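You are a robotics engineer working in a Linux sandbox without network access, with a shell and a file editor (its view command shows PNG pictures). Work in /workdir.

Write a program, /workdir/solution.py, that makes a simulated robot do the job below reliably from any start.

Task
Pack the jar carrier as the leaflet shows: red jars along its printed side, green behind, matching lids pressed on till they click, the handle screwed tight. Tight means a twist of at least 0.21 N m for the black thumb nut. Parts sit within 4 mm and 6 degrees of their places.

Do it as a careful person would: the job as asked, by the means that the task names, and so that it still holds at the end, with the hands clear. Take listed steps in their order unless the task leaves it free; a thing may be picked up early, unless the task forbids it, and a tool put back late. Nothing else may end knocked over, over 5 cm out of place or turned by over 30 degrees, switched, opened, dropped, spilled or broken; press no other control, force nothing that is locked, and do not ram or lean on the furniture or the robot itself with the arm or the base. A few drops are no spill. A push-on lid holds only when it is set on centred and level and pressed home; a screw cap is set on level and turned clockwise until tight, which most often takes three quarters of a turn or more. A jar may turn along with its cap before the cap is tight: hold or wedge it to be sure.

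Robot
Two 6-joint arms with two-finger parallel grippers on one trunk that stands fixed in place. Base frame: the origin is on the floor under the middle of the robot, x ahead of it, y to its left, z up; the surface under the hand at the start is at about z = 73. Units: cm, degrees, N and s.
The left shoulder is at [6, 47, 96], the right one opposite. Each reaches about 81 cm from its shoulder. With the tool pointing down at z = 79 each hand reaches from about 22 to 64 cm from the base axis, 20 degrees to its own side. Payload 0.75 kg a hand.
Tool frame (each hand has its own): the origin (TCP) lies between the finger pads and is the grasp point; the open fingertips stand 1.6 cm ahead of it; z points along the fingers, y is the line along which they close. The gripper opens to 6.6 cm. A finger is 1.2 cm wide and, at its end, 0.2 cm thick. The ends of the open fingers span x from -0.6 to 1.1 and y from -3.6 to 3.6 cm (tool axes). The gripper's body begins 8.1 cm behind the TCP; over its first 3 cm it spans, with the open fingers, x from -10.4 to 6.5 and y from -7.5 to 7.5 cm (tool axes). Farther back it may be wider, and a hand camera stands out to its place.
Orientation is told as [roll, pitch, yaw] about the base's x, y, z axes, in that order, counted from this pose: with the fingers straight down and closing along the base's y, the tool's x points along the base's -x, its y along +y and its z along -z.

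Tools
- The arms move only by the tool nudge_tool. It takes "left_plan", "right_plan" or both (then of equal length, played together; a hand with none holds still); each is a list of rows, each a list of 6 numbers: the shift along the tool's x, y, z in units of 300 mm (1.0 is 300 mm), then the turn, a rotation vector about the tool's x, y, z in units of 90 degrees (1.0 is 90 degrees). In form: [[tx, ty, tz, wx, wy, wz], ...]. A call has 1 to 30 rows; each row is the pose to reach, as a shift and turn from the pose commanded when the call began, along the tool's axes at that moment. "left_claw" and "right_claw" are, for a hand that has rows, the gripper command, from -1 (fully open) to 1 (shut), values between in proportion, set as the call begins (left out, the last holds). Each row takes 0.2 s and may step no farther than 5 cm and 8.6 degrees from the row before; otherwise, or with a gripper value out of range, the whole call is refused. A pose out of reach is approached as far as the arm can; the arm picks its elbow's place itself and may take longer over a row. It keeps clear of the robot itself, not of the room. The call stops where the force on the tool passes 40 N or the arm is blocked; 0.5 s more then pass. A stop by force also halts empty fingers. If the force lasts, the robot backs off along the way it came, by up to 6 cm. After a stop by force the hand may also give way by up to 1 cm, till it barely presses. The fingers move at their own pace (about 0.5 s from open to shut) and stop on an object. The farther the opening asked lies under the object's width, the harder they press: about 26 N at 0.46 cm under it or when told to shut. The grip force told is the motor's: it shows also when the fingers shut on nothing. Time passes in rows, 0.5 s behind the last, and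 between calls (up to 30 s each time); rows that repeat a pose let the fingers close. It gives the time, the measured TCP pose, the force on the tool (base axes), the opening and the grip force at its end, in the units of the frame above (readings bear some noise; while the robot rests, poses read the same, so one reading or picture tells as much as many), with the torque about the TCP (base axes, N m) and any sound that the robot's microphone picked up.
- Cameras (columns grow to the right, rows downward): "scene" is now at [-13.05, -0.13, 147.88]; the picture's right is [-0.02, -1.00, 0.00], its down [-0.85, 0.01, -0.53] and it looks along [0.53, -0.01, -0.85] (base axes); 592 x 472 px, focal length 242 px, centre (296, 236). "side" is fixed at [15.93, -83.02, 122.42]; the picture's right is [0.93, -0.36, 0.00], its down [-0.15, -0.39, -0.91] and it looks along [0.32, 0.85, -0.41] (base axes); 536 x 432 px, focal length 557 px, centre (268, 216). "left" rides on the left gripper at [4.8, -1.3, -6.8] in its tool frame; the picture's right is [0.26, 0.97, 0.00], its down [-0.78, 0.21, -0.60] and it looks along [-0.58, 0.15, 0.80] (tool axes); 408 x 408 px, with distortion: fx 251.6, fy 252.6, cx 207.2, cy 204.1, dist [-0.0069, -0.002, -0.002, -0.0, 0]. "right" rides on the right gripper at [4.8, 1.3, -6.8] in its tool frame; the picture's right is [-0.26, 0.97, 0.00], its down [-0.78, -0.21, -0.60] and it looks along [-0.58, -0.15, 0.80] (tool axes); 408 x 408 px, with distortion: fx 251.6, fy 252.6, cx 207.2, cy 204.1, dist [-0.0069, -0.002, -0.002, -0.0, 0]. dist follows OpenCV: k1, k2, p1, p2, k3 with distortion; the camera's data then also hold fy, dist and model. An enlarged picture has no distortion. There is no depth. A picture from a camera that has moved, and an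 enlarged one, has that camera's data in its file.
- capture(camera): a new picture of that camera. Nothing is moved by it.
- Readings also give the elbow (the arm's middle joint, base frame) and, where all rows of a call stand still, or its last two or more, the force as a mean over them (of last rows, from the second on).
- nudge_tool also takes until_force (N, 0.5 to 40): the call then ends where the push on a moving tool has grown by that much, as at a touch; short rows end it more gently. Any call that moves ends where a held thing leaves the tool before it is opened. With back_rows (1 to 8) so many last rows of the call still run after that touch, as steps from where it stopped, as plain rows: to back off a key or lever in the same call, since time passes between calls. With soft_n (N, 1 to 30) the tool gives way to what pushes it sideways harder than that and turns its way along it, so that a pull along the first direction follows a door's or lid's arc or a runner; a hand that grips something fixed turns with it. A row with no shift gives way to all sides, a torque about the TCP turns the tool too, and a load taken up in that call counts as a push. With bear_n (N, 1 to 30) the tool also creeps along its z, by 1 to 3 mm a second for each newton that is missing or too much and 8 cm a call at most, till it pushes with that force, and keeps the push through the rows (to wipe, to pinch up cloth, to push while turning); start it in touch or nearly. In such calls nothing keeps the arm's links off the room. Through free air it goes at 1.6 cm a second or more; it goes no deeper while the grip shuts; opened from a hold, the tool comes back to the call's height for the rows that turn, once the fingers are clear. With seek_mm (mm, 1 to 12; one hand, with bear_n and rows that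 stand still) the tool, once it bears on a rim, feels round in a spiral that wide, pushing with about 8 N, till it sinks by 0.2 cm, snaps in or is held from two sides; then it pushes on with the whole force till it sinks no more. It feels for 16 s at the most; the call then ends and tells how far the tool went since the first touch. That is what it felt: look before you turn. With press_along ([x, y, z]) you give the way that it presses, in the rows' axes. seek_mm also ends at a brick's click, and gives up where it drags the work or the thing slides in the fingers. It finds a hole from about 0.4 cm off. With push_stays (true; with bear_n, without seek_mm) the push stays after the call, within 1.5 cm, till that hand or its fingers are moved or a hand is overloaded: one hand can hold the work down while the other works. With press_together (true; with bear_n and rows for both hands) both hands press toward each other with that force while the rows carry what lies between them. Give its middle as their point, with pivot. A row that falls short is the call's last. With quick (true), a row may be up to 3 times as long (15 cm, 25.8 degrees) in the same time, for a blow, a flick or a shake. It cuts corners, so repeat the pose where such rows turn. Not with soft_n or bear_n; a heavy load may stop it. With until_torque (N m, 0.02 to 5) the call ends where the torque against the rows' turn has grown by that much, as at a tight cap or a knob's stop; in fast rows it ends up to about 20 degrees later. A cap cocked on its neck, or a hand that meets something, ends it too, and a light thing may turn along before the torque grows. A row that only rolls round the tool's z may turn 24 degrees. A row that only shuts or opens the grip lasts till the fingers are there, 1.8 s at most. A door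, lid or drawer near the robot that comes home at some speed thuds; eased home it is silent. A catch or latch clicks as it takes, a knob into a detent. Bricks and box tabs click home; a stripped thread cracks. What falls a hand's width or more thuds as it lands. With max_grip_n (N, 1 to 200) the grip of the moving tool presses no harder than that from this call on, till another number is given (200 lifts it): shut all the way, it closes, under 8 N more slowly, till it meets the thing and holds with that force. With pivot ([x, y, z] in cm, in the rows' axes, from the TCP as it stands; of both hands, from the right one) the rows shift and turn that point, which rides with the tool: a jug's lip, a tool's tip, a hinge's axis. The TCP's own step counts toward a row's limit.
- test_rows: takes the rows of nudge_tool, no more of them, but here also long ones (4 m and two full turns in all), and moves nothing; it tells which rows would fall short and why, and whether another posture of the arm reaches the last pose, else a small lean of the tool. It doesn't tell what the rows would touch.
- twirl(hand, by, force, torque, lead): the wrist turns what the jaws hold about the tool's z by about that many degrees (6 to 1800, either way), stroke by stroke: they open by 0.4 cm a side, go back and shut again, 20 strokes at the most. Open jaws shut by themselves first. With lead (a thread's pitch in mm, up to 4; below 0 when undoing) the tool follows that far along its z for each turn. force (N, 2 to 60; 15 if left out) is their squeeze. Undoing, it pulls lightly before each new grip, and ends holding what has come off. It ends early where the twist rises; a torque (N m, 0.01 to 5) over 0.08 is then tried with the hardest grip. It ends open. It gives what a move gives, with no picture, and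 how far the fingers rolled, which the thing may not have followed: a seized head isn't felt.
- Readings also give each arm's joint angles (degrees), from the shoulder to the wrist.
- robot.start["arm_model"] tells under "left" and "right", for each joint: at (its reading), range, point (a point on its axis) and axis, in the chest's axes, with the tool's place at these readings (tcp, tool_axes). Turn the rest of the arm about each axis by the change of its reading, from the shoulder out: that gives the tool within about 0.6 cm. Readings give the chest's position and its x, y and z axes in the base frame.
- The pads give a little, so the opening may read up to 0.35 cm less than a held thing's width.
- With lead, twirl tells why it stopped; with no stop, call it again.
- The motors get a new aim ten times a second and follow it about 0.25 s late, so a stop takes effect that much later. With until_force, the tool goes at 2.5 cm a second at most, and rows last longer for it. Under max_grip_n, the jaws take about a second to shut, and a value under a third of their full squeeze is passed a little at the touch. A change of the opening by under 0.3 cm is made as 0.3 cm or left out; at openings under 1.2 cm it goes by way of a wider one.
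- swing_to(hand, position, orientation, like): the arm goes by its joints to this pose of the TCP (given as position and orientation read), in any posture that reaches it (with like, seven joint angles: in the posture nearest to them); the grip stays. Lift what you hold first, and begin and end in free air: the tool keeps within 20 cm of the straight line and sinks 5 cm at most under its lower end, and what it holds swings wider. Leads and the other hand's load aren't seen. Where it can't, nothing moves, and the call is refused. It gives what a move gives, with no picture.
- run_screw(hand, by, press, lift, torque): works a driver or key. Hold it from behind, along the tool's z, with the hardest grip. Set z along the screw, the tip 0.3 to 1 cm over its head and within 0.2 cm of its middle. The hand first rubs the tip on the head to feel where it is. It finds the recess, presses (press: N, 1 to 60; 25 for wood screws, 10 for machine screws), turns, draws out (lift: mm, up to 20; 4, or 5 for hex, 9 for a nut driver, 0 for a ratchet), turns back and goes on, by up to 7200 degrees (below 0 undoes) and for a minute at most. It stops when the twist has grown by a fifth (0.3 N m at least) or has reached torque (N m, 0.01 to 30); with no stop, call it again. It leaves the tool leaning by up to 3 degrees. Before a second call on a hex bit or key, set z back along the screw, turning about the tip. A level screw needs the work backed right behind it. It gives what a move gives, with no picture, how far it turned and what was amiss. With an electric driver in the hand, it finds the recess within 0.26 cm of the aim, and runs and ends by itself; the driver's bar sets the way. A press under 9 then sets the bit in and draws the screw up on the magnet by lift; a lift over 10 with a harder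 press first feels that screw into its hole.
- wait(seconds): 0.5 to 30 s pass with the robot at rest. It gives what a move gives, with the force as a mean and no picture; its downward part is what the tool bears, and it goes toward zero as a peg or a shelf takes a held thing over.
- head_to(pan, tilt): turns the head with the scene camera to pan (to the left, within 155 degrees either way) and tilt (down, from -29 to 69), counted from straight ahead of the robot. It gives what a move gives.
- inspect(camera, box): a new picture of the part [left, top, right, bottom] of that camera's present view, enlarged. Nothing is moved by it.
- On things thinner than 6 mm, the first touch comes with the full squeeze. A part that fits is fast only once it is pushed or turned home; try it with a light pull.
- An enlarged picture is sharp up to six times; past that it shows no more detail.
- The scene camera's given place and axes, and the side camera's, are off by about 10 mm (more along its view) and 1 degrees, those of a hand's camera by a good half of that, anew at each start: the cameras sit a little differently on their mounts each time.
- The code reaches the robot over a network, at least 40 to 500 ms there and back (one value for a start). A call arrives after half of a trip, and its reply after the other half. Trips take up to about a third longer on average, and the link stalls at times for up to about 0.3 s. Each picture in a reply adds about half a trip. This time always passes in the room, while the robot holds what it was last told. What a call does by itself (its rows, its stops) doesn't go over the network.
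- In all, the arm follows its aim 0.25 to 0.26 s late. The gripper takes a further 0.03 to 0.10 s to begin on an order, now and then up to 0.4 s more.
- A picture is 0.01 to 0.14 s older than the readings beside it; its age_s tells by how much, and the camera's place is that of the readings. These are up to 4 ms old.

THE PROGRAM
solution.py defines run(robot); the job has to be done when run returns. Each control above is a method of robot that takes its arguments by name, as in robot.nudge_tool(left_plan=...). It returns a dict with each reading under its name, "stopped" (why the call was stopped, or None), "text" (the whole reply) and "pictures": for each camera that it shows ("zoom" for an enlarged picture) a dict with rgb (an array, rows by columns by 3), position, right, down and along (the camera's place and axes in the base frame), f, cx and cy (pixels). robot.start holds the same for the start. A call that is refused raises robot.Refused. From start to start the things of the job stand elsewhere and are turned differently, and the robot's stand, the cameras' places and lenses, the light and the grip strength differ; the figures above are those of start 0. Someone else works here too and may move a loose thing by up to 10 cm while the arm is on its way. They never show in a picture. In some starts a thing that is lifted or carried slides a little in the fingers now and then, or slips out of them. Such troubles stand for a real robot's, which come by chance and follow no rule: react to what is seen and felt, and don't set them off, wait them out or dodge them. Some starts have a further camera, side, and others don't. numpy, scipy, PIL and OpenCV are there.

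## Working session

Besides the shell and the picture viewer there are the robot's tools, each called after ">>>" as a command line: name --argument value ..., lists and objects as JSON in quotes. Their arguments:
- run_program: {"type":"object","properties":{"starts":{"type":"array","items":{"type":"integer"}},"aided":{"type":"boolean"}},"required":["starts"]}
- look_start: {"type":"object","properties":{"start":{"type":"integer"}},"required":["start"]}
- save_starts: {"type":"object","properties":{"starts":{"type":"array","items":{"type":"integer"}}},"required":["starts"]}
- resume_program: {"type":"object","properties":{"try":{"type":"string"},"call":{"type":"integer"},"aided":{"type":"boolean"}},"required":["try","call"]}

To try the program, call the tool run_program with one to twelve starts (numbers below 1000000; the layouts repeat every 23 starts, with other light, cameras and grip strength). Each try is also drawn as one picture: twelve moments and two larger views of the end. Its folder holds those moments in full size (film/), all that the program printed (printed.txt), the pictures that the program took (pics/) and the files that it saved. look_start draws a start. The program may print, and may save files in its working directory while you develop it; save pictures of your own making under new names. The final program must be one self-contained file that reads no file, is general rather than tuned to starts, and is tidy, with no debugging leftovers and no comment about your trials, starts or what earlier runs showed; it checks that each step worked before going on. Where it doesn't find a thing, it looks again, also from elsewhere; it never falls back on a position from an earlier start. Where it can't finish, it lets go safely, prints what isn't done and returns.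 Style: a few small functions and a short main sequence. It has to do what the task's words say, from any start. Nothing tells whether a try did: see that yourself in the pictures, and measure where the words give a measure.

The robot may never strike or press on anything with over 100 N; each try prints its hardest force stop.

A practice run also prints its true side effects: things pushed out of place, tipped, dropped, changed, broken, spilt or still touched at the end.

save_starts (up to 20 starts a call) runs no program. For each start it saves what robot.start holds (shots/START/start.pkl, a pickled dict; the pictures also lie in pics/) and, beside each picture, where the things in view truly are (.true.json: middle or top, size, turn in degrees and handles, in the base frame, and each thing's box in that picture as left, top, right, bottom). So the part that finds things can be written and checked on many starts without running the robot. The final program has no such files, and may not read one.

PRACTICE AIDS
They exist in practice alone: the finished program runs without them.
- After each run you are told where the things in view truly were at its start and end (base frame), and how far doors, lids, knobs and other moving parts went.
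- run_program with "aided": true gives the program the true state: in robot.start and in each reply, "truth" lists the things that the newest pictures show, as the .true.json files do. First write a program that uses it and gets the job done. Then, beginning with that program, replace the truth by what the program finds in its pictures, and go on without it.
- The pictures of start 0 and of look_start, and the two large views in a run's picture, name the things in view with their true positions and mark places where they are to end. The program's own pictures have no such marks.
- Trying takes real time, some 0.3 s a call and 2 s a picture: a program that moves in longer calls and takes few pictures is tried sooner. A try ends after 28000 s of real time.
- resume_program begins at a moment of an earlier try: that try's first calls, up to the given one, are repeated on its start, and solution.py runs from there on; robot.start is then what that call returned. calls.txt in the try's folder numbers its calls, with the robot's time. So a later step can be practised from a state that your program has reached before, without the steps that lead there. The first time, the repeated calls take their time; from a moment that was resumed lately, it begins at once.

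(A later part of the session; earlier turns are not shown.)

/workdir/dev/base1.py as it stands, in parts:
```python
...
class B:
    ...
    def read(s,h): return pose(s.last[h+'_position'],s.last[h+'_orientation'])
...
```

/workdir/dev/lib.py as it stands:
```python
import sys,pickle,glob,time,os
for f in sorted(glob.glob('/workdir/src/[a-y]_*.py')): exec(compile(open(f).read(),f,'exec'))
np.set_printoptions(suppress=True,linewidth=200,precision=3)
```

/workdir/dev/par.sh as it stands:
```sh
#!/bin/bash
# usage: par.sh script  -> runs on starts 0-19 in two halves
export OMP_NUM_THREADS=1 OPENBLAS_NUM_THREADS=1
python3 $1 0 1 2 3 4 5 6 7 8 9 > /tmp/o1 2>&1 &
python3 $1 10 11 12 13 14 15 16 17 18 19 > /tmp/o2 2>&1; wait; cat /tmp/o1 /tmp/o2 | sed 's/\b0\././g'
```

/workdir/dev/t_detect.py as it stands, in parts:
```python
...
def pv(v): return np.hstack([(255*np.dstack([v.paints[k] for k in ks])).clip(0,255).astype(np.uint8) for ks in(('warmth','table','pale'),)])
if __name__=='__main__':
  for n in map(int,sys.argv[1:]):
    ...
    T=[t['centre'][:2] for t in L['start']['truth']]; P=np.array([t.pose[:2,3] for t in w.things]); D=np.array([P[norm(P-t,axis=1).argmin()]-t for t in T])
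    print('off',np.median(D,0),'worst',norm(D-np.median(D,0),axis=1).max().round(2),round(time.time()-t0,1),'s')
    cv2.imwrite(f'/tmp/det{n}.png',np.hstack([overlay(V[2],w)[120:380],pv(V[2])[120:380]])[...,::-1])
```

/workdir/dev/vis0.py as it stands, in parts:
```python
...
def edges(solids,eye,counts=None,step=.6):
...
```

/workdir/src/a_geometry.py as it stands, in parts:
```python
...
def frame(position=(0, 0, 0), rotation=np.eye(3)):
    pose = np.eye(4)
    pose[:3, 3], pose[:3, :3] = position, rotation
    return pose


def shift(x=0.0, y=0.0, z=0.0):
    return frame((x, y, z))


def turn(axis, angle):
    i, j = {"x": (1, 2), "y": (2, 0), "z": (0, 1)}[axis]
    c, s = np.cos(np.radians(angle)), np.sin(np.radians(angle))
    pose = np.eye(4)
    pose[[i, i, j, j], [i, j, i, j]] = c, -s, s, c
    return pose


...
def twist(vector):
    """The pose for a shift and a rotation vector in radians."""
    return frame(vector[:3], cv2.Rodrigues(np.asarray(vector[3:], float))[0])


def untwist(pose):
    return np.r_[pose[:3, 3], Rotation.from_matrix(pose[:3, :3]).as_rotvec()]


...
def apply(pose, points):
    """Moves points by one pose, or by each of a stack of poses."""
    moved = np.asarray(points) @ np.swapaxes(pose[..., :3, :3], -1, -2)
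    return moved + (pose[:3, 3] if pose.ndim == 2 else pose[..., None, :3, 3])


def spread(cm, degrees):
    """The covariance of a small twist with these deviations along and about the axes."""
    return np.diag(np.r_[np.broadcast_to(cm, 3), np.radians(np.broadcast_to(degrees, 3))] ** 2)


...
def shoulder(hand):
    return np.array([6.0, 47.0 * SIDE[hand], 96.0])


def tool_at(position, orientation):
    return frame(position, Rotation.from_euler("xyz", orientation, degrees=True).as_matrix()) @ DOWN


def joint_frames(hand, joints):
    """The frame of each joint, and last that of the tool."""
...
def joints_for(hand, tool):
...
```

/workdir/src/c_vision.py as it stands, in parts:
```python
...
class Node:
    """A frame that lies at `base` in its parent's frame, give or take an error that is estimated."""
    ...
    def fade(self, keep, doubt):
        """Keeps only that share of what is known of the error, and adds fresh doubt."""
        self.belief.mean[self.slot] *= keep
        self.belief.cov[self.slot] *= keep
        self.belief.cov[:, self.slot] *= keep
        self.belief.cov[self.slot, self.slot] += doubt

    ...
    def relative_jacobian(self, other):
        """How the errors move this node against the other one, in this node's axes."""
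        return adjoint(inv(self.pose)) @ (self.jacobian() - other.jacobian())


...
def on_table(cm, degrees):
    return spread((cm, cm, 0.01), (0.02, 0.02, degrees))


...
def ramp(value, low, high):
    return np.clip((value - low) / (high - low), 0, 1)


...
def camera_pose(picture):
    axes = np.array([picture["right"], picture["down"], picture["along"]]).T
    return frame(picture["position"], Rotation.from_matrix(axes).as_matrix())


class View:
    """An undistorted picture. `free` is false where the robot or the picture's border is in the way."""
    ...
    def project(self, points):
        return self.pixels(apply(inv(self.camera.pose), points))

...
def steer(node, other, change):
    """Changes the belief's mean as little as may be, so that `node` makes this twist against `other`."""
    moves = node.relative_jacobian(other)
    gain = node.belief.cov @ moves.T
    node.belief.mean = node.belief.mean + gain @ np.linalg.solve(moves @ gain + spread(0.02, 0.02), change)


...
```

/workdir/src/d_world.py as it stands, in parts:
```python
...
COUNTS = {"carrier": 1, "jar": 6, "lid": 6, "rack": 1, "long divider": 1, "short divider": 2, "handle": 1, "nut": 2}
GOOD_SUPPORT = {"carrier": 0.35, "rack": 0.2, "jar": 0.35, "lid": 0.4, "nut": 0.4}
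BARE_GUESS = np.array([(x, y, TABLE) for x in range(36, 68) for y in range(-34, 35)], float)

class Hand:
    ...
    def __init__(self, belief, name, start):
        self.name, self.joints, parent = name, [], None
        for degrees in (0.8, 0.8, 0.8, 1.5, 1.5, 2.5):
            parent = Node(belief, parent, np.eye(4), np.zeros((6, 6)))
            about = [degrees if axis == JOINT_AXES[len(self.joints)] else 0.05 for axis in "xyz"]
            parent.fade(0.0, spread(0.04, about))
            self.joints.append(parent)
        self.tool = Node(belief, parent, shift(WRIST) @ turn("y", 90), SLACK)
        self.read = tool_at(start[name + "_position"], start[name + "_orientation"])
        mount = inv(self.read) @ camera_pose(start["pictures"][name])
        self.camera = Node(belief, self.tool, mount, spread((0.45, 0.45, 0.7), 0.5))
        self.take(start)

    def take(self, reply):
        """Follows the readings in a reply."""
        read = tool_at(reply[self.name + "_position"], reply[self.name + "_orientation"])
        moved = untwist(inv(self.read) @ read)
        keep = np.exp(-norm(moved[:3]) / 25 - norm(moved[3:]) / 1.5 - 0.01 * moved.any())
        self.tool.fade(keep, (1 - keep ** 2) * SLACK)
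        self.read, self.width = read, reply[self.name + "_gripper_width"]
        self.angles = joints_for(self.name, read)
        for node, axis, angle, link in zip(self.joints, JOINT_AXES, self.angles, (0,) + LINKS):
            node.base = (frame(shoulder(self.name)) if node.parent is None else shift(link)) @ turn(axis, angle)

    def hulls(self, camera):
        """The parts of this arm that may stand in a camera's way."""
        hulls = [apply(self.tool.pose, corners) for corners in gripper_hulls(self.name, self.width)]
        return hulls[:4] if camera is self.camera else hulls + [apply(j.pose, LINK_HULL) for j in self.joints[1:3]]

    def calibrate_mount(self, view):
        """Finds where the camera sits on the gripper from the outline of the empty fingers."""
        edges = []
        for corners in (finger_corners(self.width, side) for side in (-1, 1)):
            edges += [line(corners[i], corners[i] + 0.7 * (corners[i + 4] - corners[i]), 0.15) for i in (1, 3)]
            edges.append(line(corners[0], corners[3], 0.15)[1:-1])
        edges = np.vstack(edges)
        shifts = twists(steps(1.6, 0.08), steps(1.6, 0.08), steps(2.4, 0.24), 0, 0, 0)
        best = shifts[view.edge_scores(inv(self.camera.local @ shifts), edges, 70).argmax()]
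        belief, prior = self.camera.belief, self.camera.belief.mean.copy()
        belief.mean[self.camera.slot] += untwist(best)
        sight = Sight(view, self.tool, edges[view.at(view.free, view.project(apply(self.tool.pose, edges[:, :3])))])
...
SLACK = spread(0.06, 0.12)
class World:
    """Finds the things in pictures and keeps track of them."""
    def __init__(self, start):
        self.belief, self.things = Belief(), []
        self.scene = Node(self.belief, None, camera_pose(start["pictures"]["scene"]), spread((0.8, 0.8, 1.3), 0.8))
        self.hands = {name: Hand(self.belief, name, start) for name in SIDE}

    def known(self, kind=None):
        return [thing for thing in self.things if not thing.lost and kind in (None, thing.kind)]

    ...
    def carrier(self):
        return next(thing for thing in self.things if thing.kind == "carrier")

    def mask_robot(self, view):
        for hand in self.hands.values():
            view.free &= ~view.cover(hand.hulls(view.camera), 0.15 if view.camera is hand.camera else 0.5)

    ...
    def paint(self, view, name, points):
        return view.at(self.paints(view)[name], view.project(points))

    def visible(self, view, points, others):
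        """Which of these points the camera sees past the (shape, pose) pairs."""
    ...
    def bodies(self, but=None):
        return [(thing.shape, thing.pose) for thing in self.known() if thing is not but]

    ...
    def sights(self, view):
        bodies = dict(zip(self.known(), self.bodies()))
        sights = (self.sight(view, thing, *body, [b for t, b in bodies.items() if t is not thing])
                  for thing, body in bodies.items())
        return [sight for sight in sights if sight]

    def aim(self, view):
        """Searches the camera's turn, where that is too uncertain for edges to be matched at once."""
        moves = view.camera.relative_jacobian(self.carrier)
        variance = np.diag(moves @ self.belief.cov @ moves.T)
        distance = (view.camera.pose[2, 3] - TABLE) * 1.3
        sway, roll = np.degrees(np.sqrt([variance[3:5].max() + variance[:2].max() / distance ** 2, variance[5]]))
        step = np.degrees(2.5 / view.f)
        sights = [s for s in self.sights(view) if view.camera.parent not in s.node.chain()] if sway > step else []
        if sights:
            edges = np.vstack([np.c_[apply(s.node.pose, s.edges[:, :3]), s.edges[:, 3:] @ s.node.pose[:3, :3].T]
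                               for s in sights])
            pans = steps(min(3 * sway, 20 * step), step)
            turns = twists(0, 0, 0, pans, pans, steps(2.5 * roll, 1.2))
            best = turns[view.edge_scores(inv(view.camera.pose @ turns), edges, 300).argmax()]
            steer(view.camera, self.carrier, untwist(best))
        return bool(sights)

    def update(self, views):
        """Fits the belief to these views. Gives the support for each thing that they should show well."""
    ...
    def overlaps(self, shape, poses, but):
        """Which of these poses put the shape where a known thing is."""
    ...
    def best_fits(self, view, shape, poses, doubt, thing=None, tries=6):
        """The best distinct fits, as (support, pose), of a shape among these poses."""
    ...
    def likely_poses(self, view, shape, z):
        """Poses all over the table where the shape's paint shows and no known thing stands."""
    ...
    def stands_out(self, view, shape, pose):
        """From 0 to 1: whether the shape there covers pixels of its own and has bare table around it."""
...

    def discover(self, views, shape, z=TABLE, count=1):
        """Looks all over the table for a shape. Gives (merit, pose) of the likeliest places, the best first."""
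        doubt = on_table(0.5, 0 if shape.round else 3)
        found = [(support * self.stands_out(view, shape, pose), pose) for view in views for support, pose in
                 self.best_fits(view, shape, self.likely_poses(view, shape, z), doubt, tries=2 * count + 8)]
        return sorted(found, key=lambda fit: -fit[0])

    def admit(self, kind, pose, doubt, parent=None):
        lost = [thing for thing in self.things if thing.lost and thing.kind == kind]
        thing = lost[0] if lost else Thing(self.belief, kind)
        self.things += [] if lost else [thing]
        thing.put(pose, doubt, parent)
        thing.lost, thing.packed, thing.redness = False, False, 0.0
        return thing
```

View /tmp/m.png

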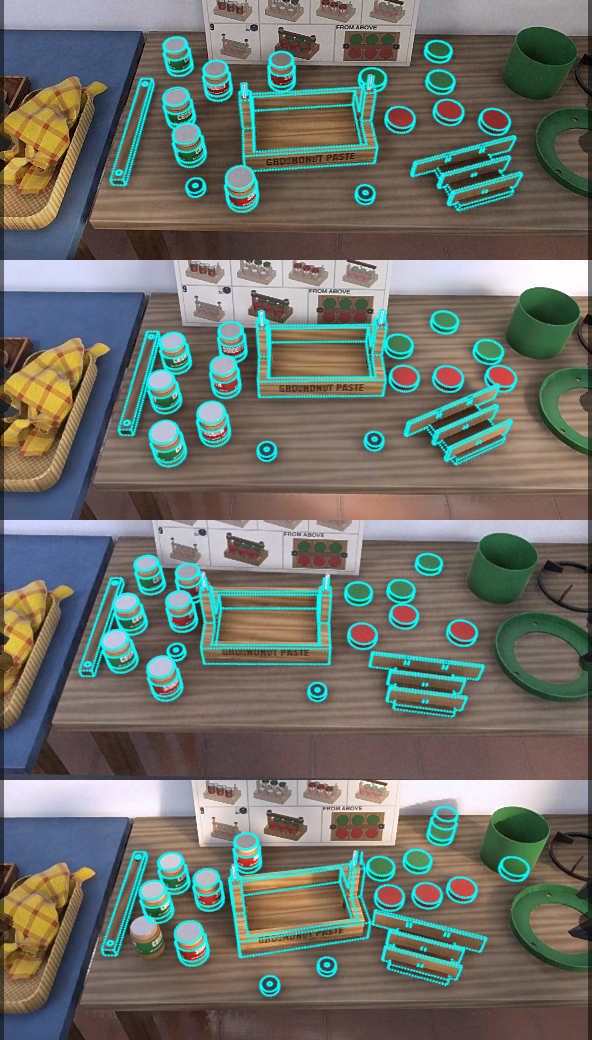

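```bash
cd /workdir; cat > /tmp/t.py <<'E'
exec(open('dev/lib.py').read())
for n in (4,7,9):
    L=pickle.load(open(glob.glob(f'runs/00[78]_start{n}/log.pkl')[0],'rb'))
    print(n)
    for t in L['start']['truth']: print('  ',{k:v for k,v in t.items() if k in('name','centre','turn','size','turn_deg')}) if n==4 or 'divider' in t['name'] else None
print(L['start']['truth'][0])
E
python3 /tmp/t.py; python3 - <<'E'
import pickle,glob,cv2,numpy as np
out=[]
for n in (4,7,9):
    L=pickle.load(open(glob.glob(f'/workdir/runs/00[78]_start{n}/log.pkl')[0],'rb'))
    E=[e for e in L['log'] if e['tag'] in('half',)]
    out.append(E[1]['pic']['rgb'][100:400])
cv2.imwrite('/tmp/m.png',np.vstack(out)[...,::-1])
E
```

```text
4
   {'name': 'jar carrier', 'centre': [49.9, -0.6, 80.5], 'size': [22.9, 14.3, 15.0]}
   {'name': 'long divider', 'centre': [44.1, -27.9, 75.4], 'size': [19.1, 0.5, 3.6]}
   {'name': 'short divider', 'centre': [37.4, -30.1, 75.4], 'size': [12.5, 0.5, 3.6]}
   {'name': 'short divider', 'centre': [40.7, -29.0, 75.4], 'size': [12.5, 0.5, 3.6]}
   {'name': 'smooth paste jar', 'centre': [36.1, 10.0, 76.4], 'size': [5.0, 5.0, 6.8]}
   {'name': 'smooth paste jar', 'centre': [63.5, 4.5, 76.4], 'size': [5.0, 5.0, 6.8]}
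   {'name': 'smooth paste jar', 'centre': [60.7, 17.0, 76.4], 'size': [5.0, 5.0, 6.8]}
   {'name': 'crunchy paste jar', 'centre': [44.8, 20.0, 76.4], 'size': [5.0, 5.0, 6.8]}
   {'name': 'crunchy paste jar', 'centre': [53.0, 23.1, 76.4], 'size': [5.0, 5.0, 6.8]}
   {'name': 'crunchy paste jar', 'centre': [67.4, 25.9, 76.4], 'size': [5.0, 5.0, 6.8]}
   {'name': 'carrier handle', 'centre': [50.6, 31.7, 73.8], 'size': [24.0, 2.2, 1.6]}
   {'name': 'red jar lid', 'centre': [53.6, -18.2, 73.7], 'size': [5.2, 5.2, 1.5]}
   {'name': 'red jar lid', 'centre': [55.6, -27.7, 73.7], 'size': [5.2, 5.2, 1.5]}
   {'name': 'red jar lid', 'centre': [53.4, -35.9, 73.7], 'size': [5.2, 5.2, 1.5]}
   {'name': 'green jar lid', 'centre': [64.2, -13.9, 73.7], 'size': [5.2, 5.2, 1.5]}
   {'name': 'green jar lid', 'centre': [63.7, -27.5, 73.7], 'size': [5.2, 5.2, 1.5]}
7
   {'name': 'long divider', 'centre': [45.4, -25.5, 75.4], 'size': [19.1, 0.5, 3.6]}
   {'name': 'short divider', 'centre': [39.1, -28.7, 75.4], 'size': [12.5, 0.5, 3.6]}
   {'name': 'short divider', 'centre': [42.2, -27.1, 75.4], 'size': [12.5, 0.5, 3.6]}
9
   {'name': 'long divider', 'centre': [42.6, -22.9, 75.4], 'size': [19.1, 0.5, 3.6]}
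   {'name': 'short divider', 'centre': [35.6, -21.9, 75.4], 'size': [12.5, 0.5, 3.6]}
   {'name': 'short divider', 'centre': [39.1, -22.4, 75.4], 'size': [12.5, 0.5, 3.6]}
{'name': 'jar carrier', 'centre': [52.0, 5.2, 80.5], 'size': [22.9, 14.3, 15.0], 'yaw': -90.0, 'tilt': 0, 'foot_top_z': [73.0, 88.0]}
```

View /tmp/m.png

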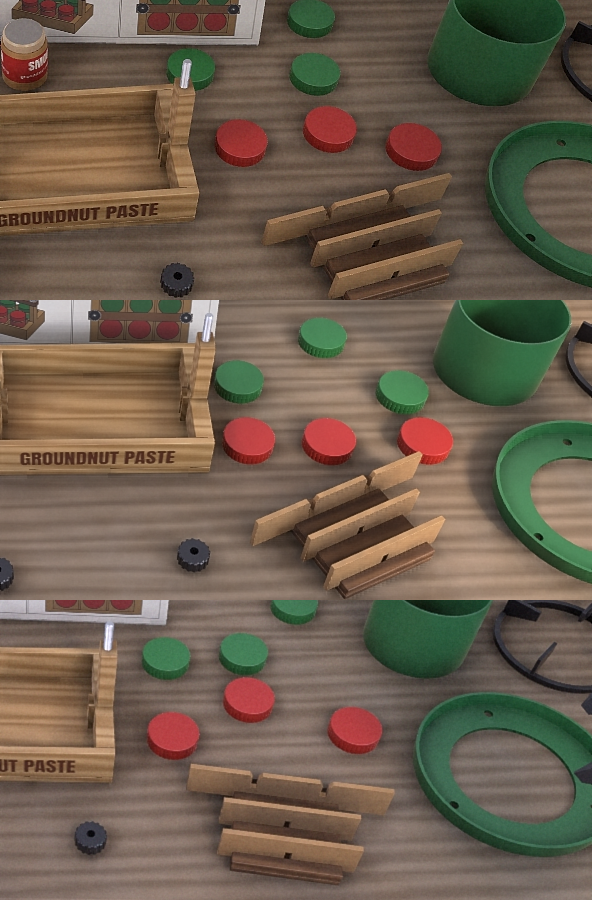

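```bash
cd /workdir; sed -i "s|    print('off',np.median|    if os.environ.get('V'): print(); [print('   ',t['name'],d-np.median(D,0)) for t,d in zip(L['start']['truth'],D)]\n    print('off',np.median|" dev/t_detect.py; V=1 python3 dev/t_detect.py 4 9; grep -n "calls\|\"" runs/007_start4/calls.txt | head -30; cat runs/007_start4/printed.txt | head
```

```text
4 carri 0.84; jar 0.90 0.89 0.89 0.86 0.86 0.60 |0.53@71,-30; lid 1.00 1.00 1.00 0.99 0.97 0.95 |0.59@74,1; rack 0.89 |0.22@73,-17; handl 0.95; nut 0.98 0.95 |0.51@73,32; 
    jar carrier [-0.065  0.072]
    long divider [-0.679  0.164]
    short divider [2.675 1.336]
    short divider [2.721 1.264]
    smooth paste jar [0.065 0.325]
    smooth paste jar [-0.141 -0.251]
    smooth paste jar [ 0.107 -0.229]
    crunchy paste jar [0.275 0.128]
    crunchy paste jar [0.582 0.073]
    crunchy paste jar [ 0.266 -0.409]
    carrier handle [ 0.369 -0.168]
    red jar lid [-0.511 -0.016]
    red jar lid [-0.644 -0.022]
    red jar lid [-0.806  0.016]
    green jar lid [-0.538 -0.156]
    green jar lid [-0.709 -0.15 ]
off [-1.174 -1.526] worst 3.0 7.6 s
9 carri 0.60; jar 0.77 0.70 0.68 0.66 0.61 0.54 |0.42@63,-5; lid 1.00 0.99 0.99 0.99 0.99 0.97 |0.57@79,-3; rack 0.64 |0.20@77,-5; handl 0.85 |0.58@79,-27; nut 0.98 0.98 |0.57@60,-44; 
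    jar carrier [-0.71  -0.354]
    long divider [-4.148  0.028]
    short divider [-0.608 -0.444]
    short divider [-4.108  0.056]
    smooth paste jar [0.239 0.047]
    smooth paste jar [ 0.658 -0.028]
    smooth paste jar [1.204 0.095]
    crunchy paste jar [0.597 0.458]
    crunchy paste jar [0.721 0.301]
    crunchy paste jar [1.406 0.429]
    carrier handle [0.381 0.401]
    red jar lid [-0.177 -0.557]
    red jar lid [-0.183 -0.632]
    red jar lid [-0.48  -0.658]
    green jar lid [ 0.032 -0.613]
    green jar lid [-0.032 -0.697]
off [2.517 0.583] worst 4.15 7.0 s
```

```bash
cd /workdir; cat solution.py | sed -n '/^def run/,$p'; python3 - <<'E'
exec(open('dev/lib.py').read())
L=pickle.load(open('runs/007_start4/log.pkl','rb'))
S=L['start']
print(S.keys())
for e in L['log']:
    p=e['pic']; print(e['cam'],e['tag'],e['box'],p['rgb'].shape,round(p['f'],1),p['cx'],p['cy'],p['position'],p['along'])
    if e['cam'] in SIDE:
        h=e['cam']; m=inv(tool_at(S[h+'_position'],S[h+'_orientation']))@camera_pose(S['pictures'][h])
        d=untwist(inv(tool_at(e['read'][h+'_position'],e['read'][h+'_orientation']))@camera_pose(p)@inv(m)); print('    ',d[:3],np.degrees(d[3:]))
print(L['log'][-1]['read'])
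E
```

```text
def run(robot):
    b=B(robot); b.last=robot.head_to(pan=0,tilt=48)
    b.swing('left',[30,38,100],[0,-40,-62]); b.swing('right',[30,-38,100],[0,-40,62])
    P=b.pic('scene')
    def boxof(x0,x1,y0,y1):
        Q=np.array([[x,y,z] for x in(x0,x1) for y in(y0,y1) for z in(73,82)])-P['position']
        d=Q@P['along']; u=P['f']*(Q@P['right'])/d+P['cx']; v=P['f']*(Q@P['down'])/d+P['cy']
        return [int(u.min()),int(v.min()),int(u.max())+1,int(v.max())+1]
    b.pic('scene',boxof(30,76,-4,44),'half'); b.pic('scene',boxof(30,76,-44,4),'half'); b.pic('scene',boxof(30,76,-44,44),'all')
    for h,s in(('left',1),('right',-1)):
        b.pic(h,tag='park')
        for p,o in(([46,s*24,96],[0,-25,-s*20]),([42,s*12,97],[0,-12,-s*75])):
            b.to(h,pose(p,o)); b.pic(h,tag='cal')
        b.to(h,pose([30,s*38,100],[0,-40,-s*62]))
    b.save()
dict_keys(['stopped', 'text', 'time', 'left_position', 'left_orientation', 'left_contact_force', 'left_wrist_torque', 'left_gripper_width', 'left_grasp_force', 'left_joint angles', 'left_elbow', 'right_position', 'right_orientation', 'right_contact_force', 'right_wrist_torque', 'right_gripper_width', 'right_grasp_force', 'right_joint angles', 'right_elbow', 'chest position', 'chest axes', 'head pan, tilt', 'truth', 'pictures', 'arm_model'])
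scene  None (472, 592, 3) 275.2 296.0 236.0 [-11.8    0.01 149.37] [ 0.67   0.001 -0.743]
scene half [141, 185, 311, 302] (472, 592, 3) 958.4 539.8 209.9 [-11.8    0.01 149.37] [ 0.67   0.001 -0.743]
scene half [282, 185, 452, 302] (472, 592, 3) 958.4 48.8 209.9 [-11.8    0.01 149.37] [ 0.67   0.001 -0.743]
scene all [141, 185, 452, 302] (472, 592, 3) 523.9 295.0 221.7 [-11.8    0.01 149.37] [ 0.67   0.001 -0.743]
left park None (408, 408, 3) 251.6 207.2 204.1 [ 25.    44.45 101.73] [ 0.578 -0.776 -0.251]
     [ 0.034 -0.049 -0.057] [-0.167 -0.028 -0.027]
left cal None (408, 408, 3) 251.6 207.2 204.1 [38.45 25.56 99.3 ] [ 0.852 -0.147 -0.502]
     [-0.11  -0.002  0.011] [-0.315  0.086 -0.097]
left cal None (408, 408, 3) 251.6 207.2 204.1 [ 39.    17.85 101.8 ] [ 0.332 -0.653 -0.681]
     [-0.087 -0.05  -0.031] [-0.144 -0.021  0.107]
right park None (408, 408, 3) 251.6 207.2 204.1 [ 25.02 -44.38 101.76] [ 0.578  0.776 -0.253]
     [-0.023 -0.044  0.077] [-0.008  0.151 -0.056]
right cal None (408, 408, 3) 251.6 207.2 204.1 [ 38.62 -25.68  99.31] [ 0.852  0.147 -0.502]
     [-0.101 -0.048  0.1  ] [ 0.276  0.133 -0.105]
right cal None (408, 408, 3) 251.6 207.2 204.1 [ 39.2 -17.9 101.8] [ 0.329  0.652 -0.683]
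     [-0.022 -0.054  0.072] [-0.103  0.288 -0.068]
{'stopped': None, 'time': 23.1, 'left_position': [29.84, 37.97, 99.55], 'left_orientation': [-1.0, -39.2, -61.6], 'left_contact_force': [2.3, -0.1, 0.4], 'left_wrist_torque': [0.06, 0.07, 0.01], 'left_gripper_width': 6.59, 'left_grasp_force': 0.0, 'left_joint angles': [-6.9, -30.4, 0.0, 139.6, 41.9, 62.7, -86.1], 'left_elbow': [-4.0, 45.81, 124.91], 'right_position': [41.89, -12.55, 96.01], 'right_orientation': [0.7, -10.9, 74.4], 'right_contact_force': [-2.6, -2.6, -0.1], 'right_wrist_torque': [0.01, -0.04, -0.03], 'right_gripper_width': 6.59, 'right_grasp_force': 0.1, 'right_joint angles': [41.2, 23.0, 0.0, 77.9, 6.9, 70.5, -35.1], 'right_elbow': [18.9, -35.69, 121.29], "right joints allow a turn about the tool's z of": [210.0, -140.0], 'chest position': [0.0, -0.01, 95.99], 'chest axes': [[1.0, 0.0, 0.0], [0.0, 1.0, 0.0], [0.0, 0.0, 1.0]], 'head pan, tilt': [0.1, 47.9], 'truth': [{'name': 'jar carrier', 'centre': [49.9, -0.6, 80.5], 'size': [22.9, 14.3, 15.0], 'yaw': -84.0, 'tilt': 0, 'foot_top_z': [73.0, 88.0]}, {'name': 'long divider', 'centre': [44.1, -27.9, 75.4], 'size': [19.1, 0.5, 3.6], 'yaw': -72.0, 'tilt': 0, 'foot_top_z': [73.6, 77.2]}, {'name': 'short divider', 'centre': [37.4, -30.1, 75.4], 'size': [12.5, 0.5, 3.6], 'yaw': -72.0, 'tilt': 0, 'foot_top_z': [73.6, 77.2]}, {'name': 'short divider', 'centre': [40.7, -29.0, 75.4], 'size': [12.5, 0.5, 3.6], 'yaw': -72.0, 'tilt': 0, 'foot_top_z': [73.6, 77.2]}, {'name': 'smooth paste jar', 'centre': [36.1, 10.0, 76.4], 'size': [5.0, 5.0, 6.8], 'yaw': -98.0, 'tilt': 0, 'foot_top_z': [73.0, 79.8]}, {'name': 'smooth paste jar', 'centre': [63.5, 4.5, 76.4], 'size': [5.0, 5.0, 6.8], 'yaw': -114.0, 'tilt': 0, 'foot_top_z': [73.0, 79.8]}, {'name': 'smooth paste jar', 'centre':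 [60.7, 17.0, 76.4], 'size': [5.0, 5.0, 6.8], 'yaw': 175.0, 'tilt': 0, 'foot_top_z': [73.0, 79.8]}, {'name': 'crunchy paste jar', 'centre': [44.8, 20.0, 76.4], 'size': [5.0, 5.0, 6.8], 'yaw': -86.0, 'tilt': 0, 'foot_top_z': [73.0, 79.8]}, {'name': 'crunchy paste jar', 'centre': [53.0, 23.1, 76.4], 'size': [5.0, 5.0, 6.8], 'yaw': 61.0, 'tilt': 0, 'foot_top_z': [73.0, 79.8]}, {'name': 'crunchy paste jar', 'centre': [67.4, 25.9, 76.4], 'size': [5.0, 5.0, 6.8], 'yaw': -80.0, 'tilt': 0, 'foot_top_z': [73.0, 79.8]}, {'name': 'carrier handle', 'centre': [50.6, 31.7, 73.8], 'size': [24.0, 2.2, 1.6], 'yaw': 0.0, 'tilt': 0, 'foot_top_z': [73.0, 74.6]}, {'name': 'red jar lid', 'centre': [53.6, -18.2, 73.7], 'size': [5.2, 5.2, 1.5], 'yaw': -64.0, 'tilt': 0, 'foot_top_z': [73.0, 74.5]}, {'name': 'red jar lid', 'centre': [55.6, -27.7, 73.7], 'size': [5.2, 5.2, 1.5], 'yaw': -86.0, 'tilt': 0, 'foot_top_z': [73.0, 74.5]}, {'name': 'red jar lid', 'centre': [53.4, -35.9, 73.7], 'size': [5.2, 5.2, 1.5], 'yaw': -94.0, 'tilt': 0, 'foot_top_z': [73.0, 74.5]}, {'name': 'green jar lid', 'centre': [64.2, -13.9, 73.7], 'size': [5.2, 5.2, 1.5], 'yaw': -94.0, 'tilt': 0, 'foot_top_z': [73.0, 74.5]}, {'name': 'green jar lid', 'centre': [63.7, -27.5, 73.7], 'size': [5.2, 5.2, 1.5], 'yaw': 110.0, 'tilt': 0, 'foot_top_z': [73.0, 74.5]}]}
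```

```bash
cd /workdir; python3 - <<'E'
import re
s=open('src/d_world.py').read()
s=s.replace('''        mount = inv(self.read) @ camera_pose(start["pictures"][name])
        self.camera = Node(belief, self.tool, mount, spread((0.45, 0.45, 0.7), 0.5))
        self.take(start)

    def take(self, reply):
        """Follows the readings in a reply."""
        read = tool_at(reply[self.name + "_position"], reply[self.name + "_orientation"])
        moved = untwist(inv(self.read) @ read)
        keep = np.exp(-norm(moved[:3]) / 25 - norm(moved[3:]) / 1.5 - 0.01 * moved.any())
        self.tool.fade(keep, (1 - keep ** 2) * SLACK)
        self.read, self.width = read, reply[self.name + "_gripper_width"]
        self.angles = joints_for(self.name, read)
        for node, axis, angle, link in zip(self.joints, JOINT_AXES, self.angles, (0,) + LINKS):
            node.base = (frame(shoulder(self.name)) if node.parent is None else shift(link)) @ turn(axis, angle)
''','''        mount = inv(self.read) @ camera_pose(start["pictures"][name])
        self.camera = Node(belief, self.tool, mount, spread((0.45, 0.45, 0.7), 0.5))
        self.take(start)

    def take(self, reply):
        self.width = reply[self.name + "_gripper_width"]
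        self.follow(tool_at(reply[self.name + "_position"], reply[self.name + "_orientation"]))

    def follow(self, read):
        """Moves the believed arm to where the motors read the tool."""
        moved = untwist(inv(self.read) @ read)
        keep = np.exp(-norm(moved[:3]) / 25 - norm(moved[3:]) / 1.5)
        self.tool.fade(keep, (1 - keep ** 2) * SLACK)
        self.read, self.angles = read, joints_for(self.name, read)
        for node, axis, angle, link in zip(self.joints, JOINT_AXES, self.angles, (0,) + LINKS):
            node.base = (frame(shoulder(self.name)) if node.parent is None else shift(link)) @ turn(axis, angle)

    def view(self, picture):
        self.follow(camera_pose(picture) @ inv(self.camera.base))
        return View(picture, self.camera)

    def angles_for(self, pose):
        """What the joints will read when the tool truly has this pose."""
        errors, angles = [twist(node.belief.mean[node.slot]) for node in self.joints], joints_for(self.name, pose)
        for _ in range(3):
            true = frame(shoulder(self.name))
            for error, axis, angle, link in zip(errors, JOINT_AXES, angles, (0,) + LINKS):
                true = true @ shift(link) @ turn(axis, angle) @ error
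            angles = joints_for(self.name, pose @ inv(true @ self.tool.local) @ joint_frames(self.name, angles)[-1])
        return angles
''')
open('src/d_world.py','w').write(s)
E
cat > dev/t_survey.py <<'E'
exec(open('dev/lib.py').read())
def overlay(view,w,scale=1):
    im=cv2.resize(view.rgb,None,fx=scale,fy=scale,interpolation=cv2.INTER_CUBIC); im[~cv2.resize(view.free.astype(np.uint8),None,fx=scale,fy=scale).astype(bool)]//=2
    for s in w.sights(view):
        for p in view.project(apply(s.node.pose,s.edges[:,:3])): cv2.circle(im,tuple(np.round(((p+.5)*scale-.5)*16).astype(int)),10,(0,255,255),-1,cv2.LINE_AA,4)
    return im
def errs(w,truth):
    T=np.array([t['centre'][:2] for t in truth]); K=[t['name'].split()[-1] for t in truth]
    P=np.array([t.pose[:2,3] for t in w.known()]); N=np.array([t.kind.split()[-1] for t in w.known()])
    off=np.zeros(2); c=K.index('carrier'); off=w.carrier.pose[:2,3]-T[c]
    I=[np.argmin(norm(P-t-off,axis=1)+100*(N!=k)) for t,k in zip(T,K)]
    D=P[I]-T; A=P[I]-P[I].mean(0); B=T-T.mean(0); a=np.arctan2(np.cross(B,A).sum(),(A*B).sum())
    R=turn('z',np.degrees(a))[:2,:2]; res=A-B@R.T
    col=sum(w.known()[i].colour!={'smooth':'red','crunchy':'green','red':'red','green':'green'}.get(t['name'].split()[0],'') for i,t in zip(I,truth))
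    return f"off {D.mean(0).round(1)} rot {np.degrees(a):.1f} worst {norm(res,axis=1).max():.2f} {K[norm(res,axis=1).argmax()]} col {col}"
def load(n):
    L=pickle.load(open(glob.glob(f'runs/00[78]_start{n}/log.pkl')[0],'rb')); w=World(L['start'])
    E=[e for e in L['log'] if e['tag'] in('half','all')]; w.scene.base=camera_pose(E[0]['pic'])
    for h in w.hands.values(): h.take(E[0]['read'])
    V=[View(e['pic'],w.scene) for e in E]
    for v in V: w.mask_robot(v)
    return L,w,V
if __name__=='__main__':
  for n in map(int,sys.argv[1:]):
    L,w,V=load(n); t0=time.time()
    w.survey(V[:2],V[2])
    print(n,len(w.known()),errs(w,L['start']['truth']),round(time.time()-t0,1),'s',end=' | ')
    cv2.imwrite(f'/tmp/det{n}.png',overlay(V[2],w)[120:380,:,::-1])
    pickle.dump(w,open(f'/tmp/w{n}.pkl','wb'))
    sup=w.update(V[:2]); print(*[f'{k[:5]} {min([sup.get(t,0) for t in w.known(k)]+[1]):.2f}' for k in COUNTS])
E
python3 - <<'E'
s=open('/workdir/src/d_world.py').read()
i=s.index('    def discover(')
s=s[:i]+'''    def labelled(self, view, pose):
        """From 0 to 1: whether a jar at this pose would show a label's colours."""
        points = apply(pose, LABEL)
        points = points[self.visible(view, points, self.bodies() + [(SHAPES["jar"], pose)])]
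        return ramp(self.paint(view, "bright", points).mean(), 0, 0.4) if len(points) > 2 else 0.7

    def merit(self, view, shape, support, pose):
        merit = support * self.stands_out(view, shape, pose)
        return merit * (0.5 + 0.5 * self.labelled(view, pose)) if shape is SHAPES["jar"] else merit

    def discover(self, views, kind):
        """Looks all over the table for the things of a kind that are missing, and admits the likeliest."""
        shape = FULL_RACK if kind == "rack" else SHAPES[kind]
        missing = COUNTS[kind] - len(self.known(kind))
        doubt = on_table(0.5, 0 if shape.round else 3)
        found = [(view, shape, *fit) for view in views if missing for fit in
                 self.best_fits(view, shape, self.likely_poses(view, shape, TABLE), doubt, tries=2 * missing + 10)]
        while found and len(self.known(kind)) < COUNTS[kind]:
            merits = [self.merit(*fit) for fit in found]
            pose = found[np.argmax(merits)][-1]
            if os.environ.get('V'): print(kind, np.sort(merits)[::-1][:3], pose[:2,3])
            if max(merits) < 0.35:
                break
            thing = self.admit(kind, pose, on_table(3, 0 if shape.round else 5))
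            for divider, place in RACKED if kind == "rack" else ():
                self.admit(divider, pose @ place, spread((0.05, 0.3, 0.01), (1, 0.05, 0.5)), thing)
            found = [fit for fit in found if not self.overlaps(shape, fit[-1][None], None)[0]]

    def survey(self, halves, whole):
        """Finds whatever is missing in enlarged pictures of the table."""
        for kinds in (("carrier", "lid", "handle"), ("jar", "rack", "nut")):
            for kind in kinds:
                self.discover(halves if SHAPES[kind].round else [whole], kind)
            if self.known("carrier"):
                self.update(halves)

'''+s[s.index('    def admit('):]
open('/workdir/src/d_world.py','w').write(s)
E
dev/par.sh dev/t_survey.py 2>&1 | grep -v Warn
```

```text
  D=P[I]-T; A=P[I]-P[I].mean(0); B=T-T.mean(0); a=np.arctan2(np.cross(B,A).sum(),(A*B).sum())
0 20 off [ .7 -.6] rot -.9 worst .81 carrier col 0 11.8 s | carri .63 jar .82 lid .91 rack .72 long  .90 short .92 handl .60 nut .97
1 20 off [-.8 -.8] rot -.1 worst .12 handle col 0 12.1 s | carri .86 jar .87 lid .99 rack .77 long  .89 short .94 handl .92 nut .97
2 20 off [-1.4  2.1] rot 1.0 worst .08 jar col 0 11.8 s | carri .86 jar .87 lid .96 rack .85 long  .88 short .93 handl .95 nut .95
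3 20 off [-.4 -.9] rot -.9 worst .08 jar col 0 11.2 s | carri .84 jar .85 lid .99 rack .85 long  .92 short .98 handl .96 nut .97
4 20 off [-1.4 -1.4] rot -1.3 worst .10 lid col 0 12.2 s | carri .88 jar .84 lid .96 rack .86 long  .98 short .98 handl .96 nut .95
5 20 off [.4 .8] rot -.2 worst .08 handle col 0 11.9 s | carri .82 jar .80 lid .99 rack .84 long  .95 short .94 handl .95 nut .97
6 20 off [3.  .9] rot .1 worst .72 carrier col 0 12.3 s | carri .54 jar .75 lid .96 rack .60 long  .89 short .97 handl .88 nut .97
7 20 off [-1.3 -2. ] rot -.9 worst .11 lid col 0 11.7 s | carri .83 jar .87 lid .96 rack .89 long  .98 short .98 handl .92 nut .97
8 19 off [ 1.3 -. ] rot .6 worst 8.29 jar col 2 12.5 s | carri .56 jar .81 lid .79 rack .87 long  .90 short .85 handl .92 nut .95
9 20 off [2.2 .5] rot -.8 worst .95 carrier col 0 12.9 s | carri .53 jar .78 lid .97 rack .75 long  .90 short .96 handl .51 nut .93
  D=P[I]-T; A=P[I]-P[I].mean(0); B=T-T.mean(0); a=np.arctan2(np.cross(B,A).sum(),(A*B).sum())
10 20 off [-1.9 -.5] rot -.6 worst .09 jar col 0 12.0 s | carri .83 jar .88 lid .97 rack .90 long  .92 short .94 handl .95 nut .98
11 20 off [-.7 -. ] rot -.4 worst .07 jar col 0 12.2 s | carri .91 jar .83 lid .96 rack .87 long  .95 short .98 handl .93 nut .94
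12 20 off [2.  .5] rot .1 worst .06 handle col 0 12.0 s | carri .87 jar .85 lid .99 rack .97 long  .97 short .98 handl .92 nut .95
13 20 off [-.5 -.6] rot -.2 worst .09 handle col 0 11.4 s | carri .88 jar .84 lid .99 rack .80 long  .95 short .98 handl .94 nut .87
14 20 off [-.4  .2] rot .3 worst .11 handle col 0 12.4 s | carri .86 jar .85 lid .96 rack .78 long  .89 short .93 handl .94 nut 1.00
15 19 off [ 1.1 -.7] rot 1.3 worst 8.69 jar col 2 11.1 s | carri .82 jar .67 lid .78 rack .78 long  .94 short .97 handl .83 nut .92
16 20 off [-2.9  1.3] rot 1.4 worst .57 jar col 0 12.1 s | carri .75 jar .70 lid .92 rack .69 long  .95 short .98 handl .84 nut .94
17 20 off [-2.4  .9] rot 1.0 worst .08 handle col 0 12.0 s | carri .85 jar .84 lid .96 rack .90 long  .96 short .95 handl .98 nut .93
18 20 off [ .5 -2. ] rot -1.1 worst .42 jar col 0 12.9 s | carri .82 jar .70 lid .96 rack .76 long  .95 short .95 handl .93 nut .97
19 20 off [-.7  1.7] rot .8 worst .08 handle col 0 12.8 s | carri .83 jar .87 lid .97 rack .90 long  .96 short .97 handl .96 nut .95
```

```bash
cd /workdir; V=1 python3 dev/t_survey.py 8 15 2>&1 | grep jar; python3 - <<'E'
import cv2,numpy as np
ims=[cv2.imread(f'/tmp/det{n}.png')[:220,:400] for n in (8,15,16,18)]
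cv2.imwrite('/tmp/m.png',cv2.resize(np.vstack([np.hstack(ims[:2]),np.hstack(ims[2:])]),None,fx=1.5,fy=1.5))
E
```

```text
jar [0.78  0.777 0.747] [73.53  15.338]
jar [0.777 0.747 0.746] [40.298 20.289]
jar [0.747 0.746 0.731] [54.257 19.789]
jar [0.746 0.731 0.232] [54.788 12.026]
jar [0.731 0.232 0.23 ] [62.782 10.568]
jar [0.232 0.23  0.218] [70.844 -5.398]
8 19 off [ 1.3 -0. ] rot 0.6 worst 8.29 jar col 2 11.7 s | carri 0.56 jar 0.81 lid 0.79 rack 0.87 long  0.90 short 0.85 handl 0.92 nut 0.95
jar [0.868 0.851 0.788] [55.749 23.347]
jar [0.851 0.788 0.72 ] [42.299 32.507]
jar [0.788 0.72  0.538] [53.086 32.821]
jar [0.72  0.538 0.337] [62.367 34.428]
jar [0.538 0.337 0.304] [64.264 24.003]
jar [0.337 0.27  0.249] [72.689 -8.017]
15 19 off [ 1.1 -0.7] rot 1.3 worst 8.69 jar col 2 12.3 s | carri 0.82 jar 0.67 lid 0.78 rack 0.78 long  0.94 short 0.97 handl 0.83 nut 0.92
```

View /tmp/m.png

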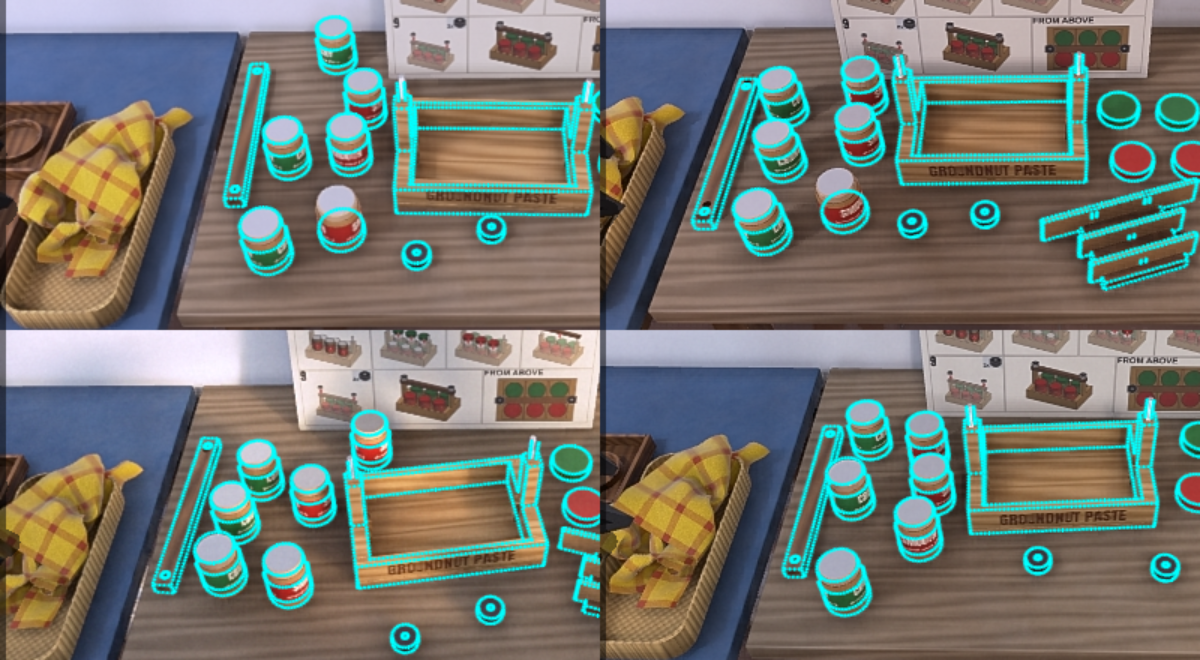

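```bash
cd /workdir; python3 - <<'E'
s=open('/workdir/src/d_world.py').read()
i=s.index('    def discover('); j=s.index('    def admit(')
s=s[:i]+'''    def discover(self, views, kind, count, least):
        """Looks all over the table for things of a kind, and admits the likeliest till there are `count`."""
        shape, missing = FULL_RACK if kind == "rack" else SHAPES[kind], count - len(self.known(kind))
        doubt = on_table(0.5, 0 if shape.round else 3)
        found = [(view, shape, *fit) for view in views if missing > 0 for fit in
                 self.best_fits(view, shape, self.likely_poses(view, shape, TABLE), doubt, tries=2 * missing + 10)]
        while found and len(self.known(kind)) < count:
            merits = [self.merit(*fit) for fit in found]
            pose = found[np.argmax(merits)][-1]
            if os.environ.get('V') and len(self.known(kind))==count-1 and least>0.3: print(kind[:4], np.sort(merits)[::-1][0].round(2), max([0]+[m for m,f in zip(merits,found) if norm(f[-1][:2,3]-pose[:2,3])>4]).__round__(2),end='; ')
            if max(merits) < least:
                break
            thing = self.admit(kind, pose, on_table(3, 0 if shape.round else 5))
            for divider, place in RACKED if kind == "rack" else ():
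                self.admit(divider, pose @ place, spread((0.05, 0.3, 0.01), (1, 0.05, 0.5)), thing)
            found = [fit for fit in found if not self.overlaps(shape, fit[-1][None], None)[0]]

    def level_camera(self, halves):
        """Fits the scene camera's height and slant to the clearest round things."""
        for kind in ("jar", "lid"):
            self.discover(halves, kind, 4, 0.3)
        for _ in range(2):
            self.update(halves)
            self.scene.put(self.scene.pose, SCENE_DOUBT)
            for thing in self.known():
                thing.put(thing.pose, on_table(3, 0))
        for thing in self.known():
            thing.lost = True
        for view in halves:
            view.paints = None

    def survey(self, halves, whole, strict=1.0):
        """Finds whatever is missing in enlarged pictures of the table."""
        for kind, least in LEAST_MERIT.items():
            self.discover(halves if SHAPES[kind].round else [whole], kind, COUNTS[kind], least * strict)
        self.update(halves)

'''+s[j:]
s=s.replace("moves = view.camera.relative_jacobian(self.carrier)","anchor = self.known()[0]\n        moves = view.camera.relative_jacobian(anchor)").replace("steer(view.camera, self.carrier, untwist(best))","steer(view.camera, anchor, untwist(best))")
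s=s.replace("spread((0.8, 0.8, 1.3), 0.8))","SCENE_DOUBT)").replace("BARE_GUESS =","LEAST_MERIT = {\"carrier\": 0.45, \"lid\": 0.75, \"jar\": 0.45, \"handle\": 0.65, \"rack\": 0.45, \"nut\": 0.72}\nSCENE_DOUBT = spread((0.8, 0.8, 1.3), 0.8)\nBARE_GUESS =")
open('/workdir/src/d_world.py','w').write(s)
E
sed -i 's/    w.survey(V\[:2\],V\[2\])/    w.level_camera(V[:2]); w.survey(V[:2],V[2])/; s/np.cross(B,A).sum()/(B[:,0]*A[:,1]-B[:,1]*A[:,0]).sum()/' dev/t_survey.py
V=1 dev/par.sh dev/t_survey.py 2>&1 | grep -v Warn
```

```text
carr .77 0; lid .88 .82; jar .53 .3; hand .91 .61; rack .69 .16; nut .95 .61; 0 20 off [ .3 -.8] rot -.5 worst .08 lid col 0 12.7 s | carri .82 jar .83 lid .91 rack .79 long  .92 short .92 handl .95 nut .97
carr .77 0; lid .97 .79; jar .48 .36; hand .94 .71; rack .79 .16; nut .97 .56; 1 20 off [-.8 -.8] rot -.1 worst .11 handle col 0 12.4 s | carri .86 jar .86 lid .99 rack .73 long  .89 short .93 handl .91 nut .97
carr .84 0; lid .96 .75; jar .49 .31; hand .96 .67; rack .75 .19; nut .95 .55; 2 20 off [-1.4  2. ] rot 1.1 worst .07 lid col 0 12.9 s | carri .85 jar .86 lid .96 rack .79 long  .87 short .93 handl .95 nut .95
carr .8 0; lid .99 .88; jar .71 .33; hand .97 .73; rack .86 .29; nut .97 .57; 3 20 off [-.4 -1. ] rot -.9 worst .07 jar col 0 12.2 s | carri .83 jar .85 lid .99 rack .77 long  .92 short .98 handl .95 nut .97
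carr .84 .4; lid .95 .8; jar .58 .4; hand .96 .7; rack .88 .18; nut .95 .57; 4 20 off [-1.4 -1.4] rot -1.3 worst .10 lid col 0 11.5 s | carri .87 jar .86 lid .96 rack .86 long  .98 short .98 handl .96 nut .95
carr .72 0; lid .99 .77; jar .63 .32; hand .93 .61; rack .65 .21; nut .95 .65; 5 20 off [.6 1.6] rot -1.1 worst .47 jar col 0 11.6 s | carri .86 jar .59 lid .99 rack .84 long  .96 short .97 handl .97 nut .98
carr .74 0; lid .95 .88; jar .76 .35; hand .97 .25; rack .89 .25; nut .92 .66; 6 20 off [1.7 .3] rot 1.0 worst .11 handle col 0 11.9 s | carri .81 jar .83 lid .95 rack .55 long  .91 short .98 handl .94 nut .92
carr .84 .38; lid .95 .81; jar .62 .27; hand .91 .7; rack .87 .17; nut .93 .67; 7 20 off [-1.3 -2.2] rot -.9 worst .09 lid col 0 12.0 s | carri .81 jar .88 lid .96 rack .87 long  .98 short .98 handl .92 nut .93
carr .8 .31; lid .92 .85; jar .73 .3; hand .96 .78; rack .68 .23; nut .95 .57; 8 20 off [ 1.  -.5] rot -.5 worst .07 handle col 0 12.9 s | carri .85 jar .81 lid .97 rack .89 long  .90 short .84 handl .91 nut .94
carr .78 .41; lid .99 .82; jar .61 .31; hand .93 .6; rack .66 .22; nut .97 .55; 9 20 off [ 1.7 -.3] rot -.1 worst .14 handle col 0 13.4 s | carri .81 jar .78 lid .99 rack .84 long  .95 short .96 handl .92 nut .95
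carr .82 0; lid .97 .81; jar .72 .35; hand .94 .66; rack .72 .17; nut .98 .56; 10 20 off [-2.  -.6] rot -.5 worst .09 lid col 0 12.4 s | carri .83 jar .88 lid .97 rack .90 long  .92 short .94 handl .96 nut .98
carr .84 .3; lid .97 .84; jar .66 .39; hand .95 .71; rack .68 .19; nut .94 .61; 11 20 off [-.9 -.2] rot -.4 worst .77 carrier col 0 12.6 s | carri .76 jar .84 lid .97 rack .87 long  .95 short .99 handl .93 nut .94
carr .75 .36; lid .97 .75; jar .71 .31; hand .92 .37; rack .65 .19; nut .97 .63; 12 20 off [1.9 .2] rot .1 worst .08 handle col 0 12.3 s | carri .87 jar .85 lid .97 rack .97 long  .97 short .97 handl .91 nut .95
carr .83 .51; lid .99 .85; jar .77 .3; hand .91 .52; rack .83 .22; nut .9 .64; 13 20 off [-.7 -.6] rot -.2 worst .08 handle col 0 12.7 s | carri .88 jar .83 lid .99 rack .79 long  .95 short .98 handl .93 nut .87
carr .8 .33; lid .96 .82; jar .58 .41; hand .98 .79; rack .59 .22; nut .97 .6; 14 20 off [.2 .1] rot -1.1 worst 8.32 jar col 0 11.6 s | carri .87 jar .59 lid .96 rack .78 long  .89 short .93 handl .94 nut 1.00
carr .77 0; lid .95 .82; jar .69 .28; hand .94 .53; rack .81 .14; nut .92 .67; 15 20 off [ .8 -1.2] rot -.6 worst .08 handle col 0 11.5 s | carri .82 jar .80 lid .95 rack .78 long  .95 short .97 handl .97 nut .92
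carr .87 0; lid .97 .84; jar .79 .35; hand .94 .45; rack .67 .25; nut .93 .56; 16 20 off [-.8  1.6] rot .6 worst .08 handle col 0 11.7 s | carri .87 jar .85 lid .97 rack .93 long  .90 short 1.00 handl .95 nut .95
carr .84 .35; lid .93 .8; jar .51 .29; hand .92 .7; rack .69 .18; nut .93 .63; 17 20 off [-2.4  .8] rot 1.1 worst .08 handle col 0 12.2 s | carri .84 jar .84 lid .96 rack .90 long  .96 short .95 handl .96 nut .93
carr .81 0; lid .97 .57; jar .71 .36; hand .94 .22; rack .55 .2; nut .97 .57; 18 20 off [ .5 -2.1] rot -1.1 worst .10 jar col 0 13.1 s | carri .82 jar .85 lid .96 rack .96 long  .93 short .97 handl .94 nut .97
carr .82 .36; lid .99 .76; jar .59 .34; hand .95 .68; rack .85 .27; nut .93 .63; 19 20 off [-.5  1.6] rot .9 worst .09 handle col 0 13.1 s | carri .84 jar .86 lid .99 rack .91 long  .96 short .97 handl .96 nut .95
```

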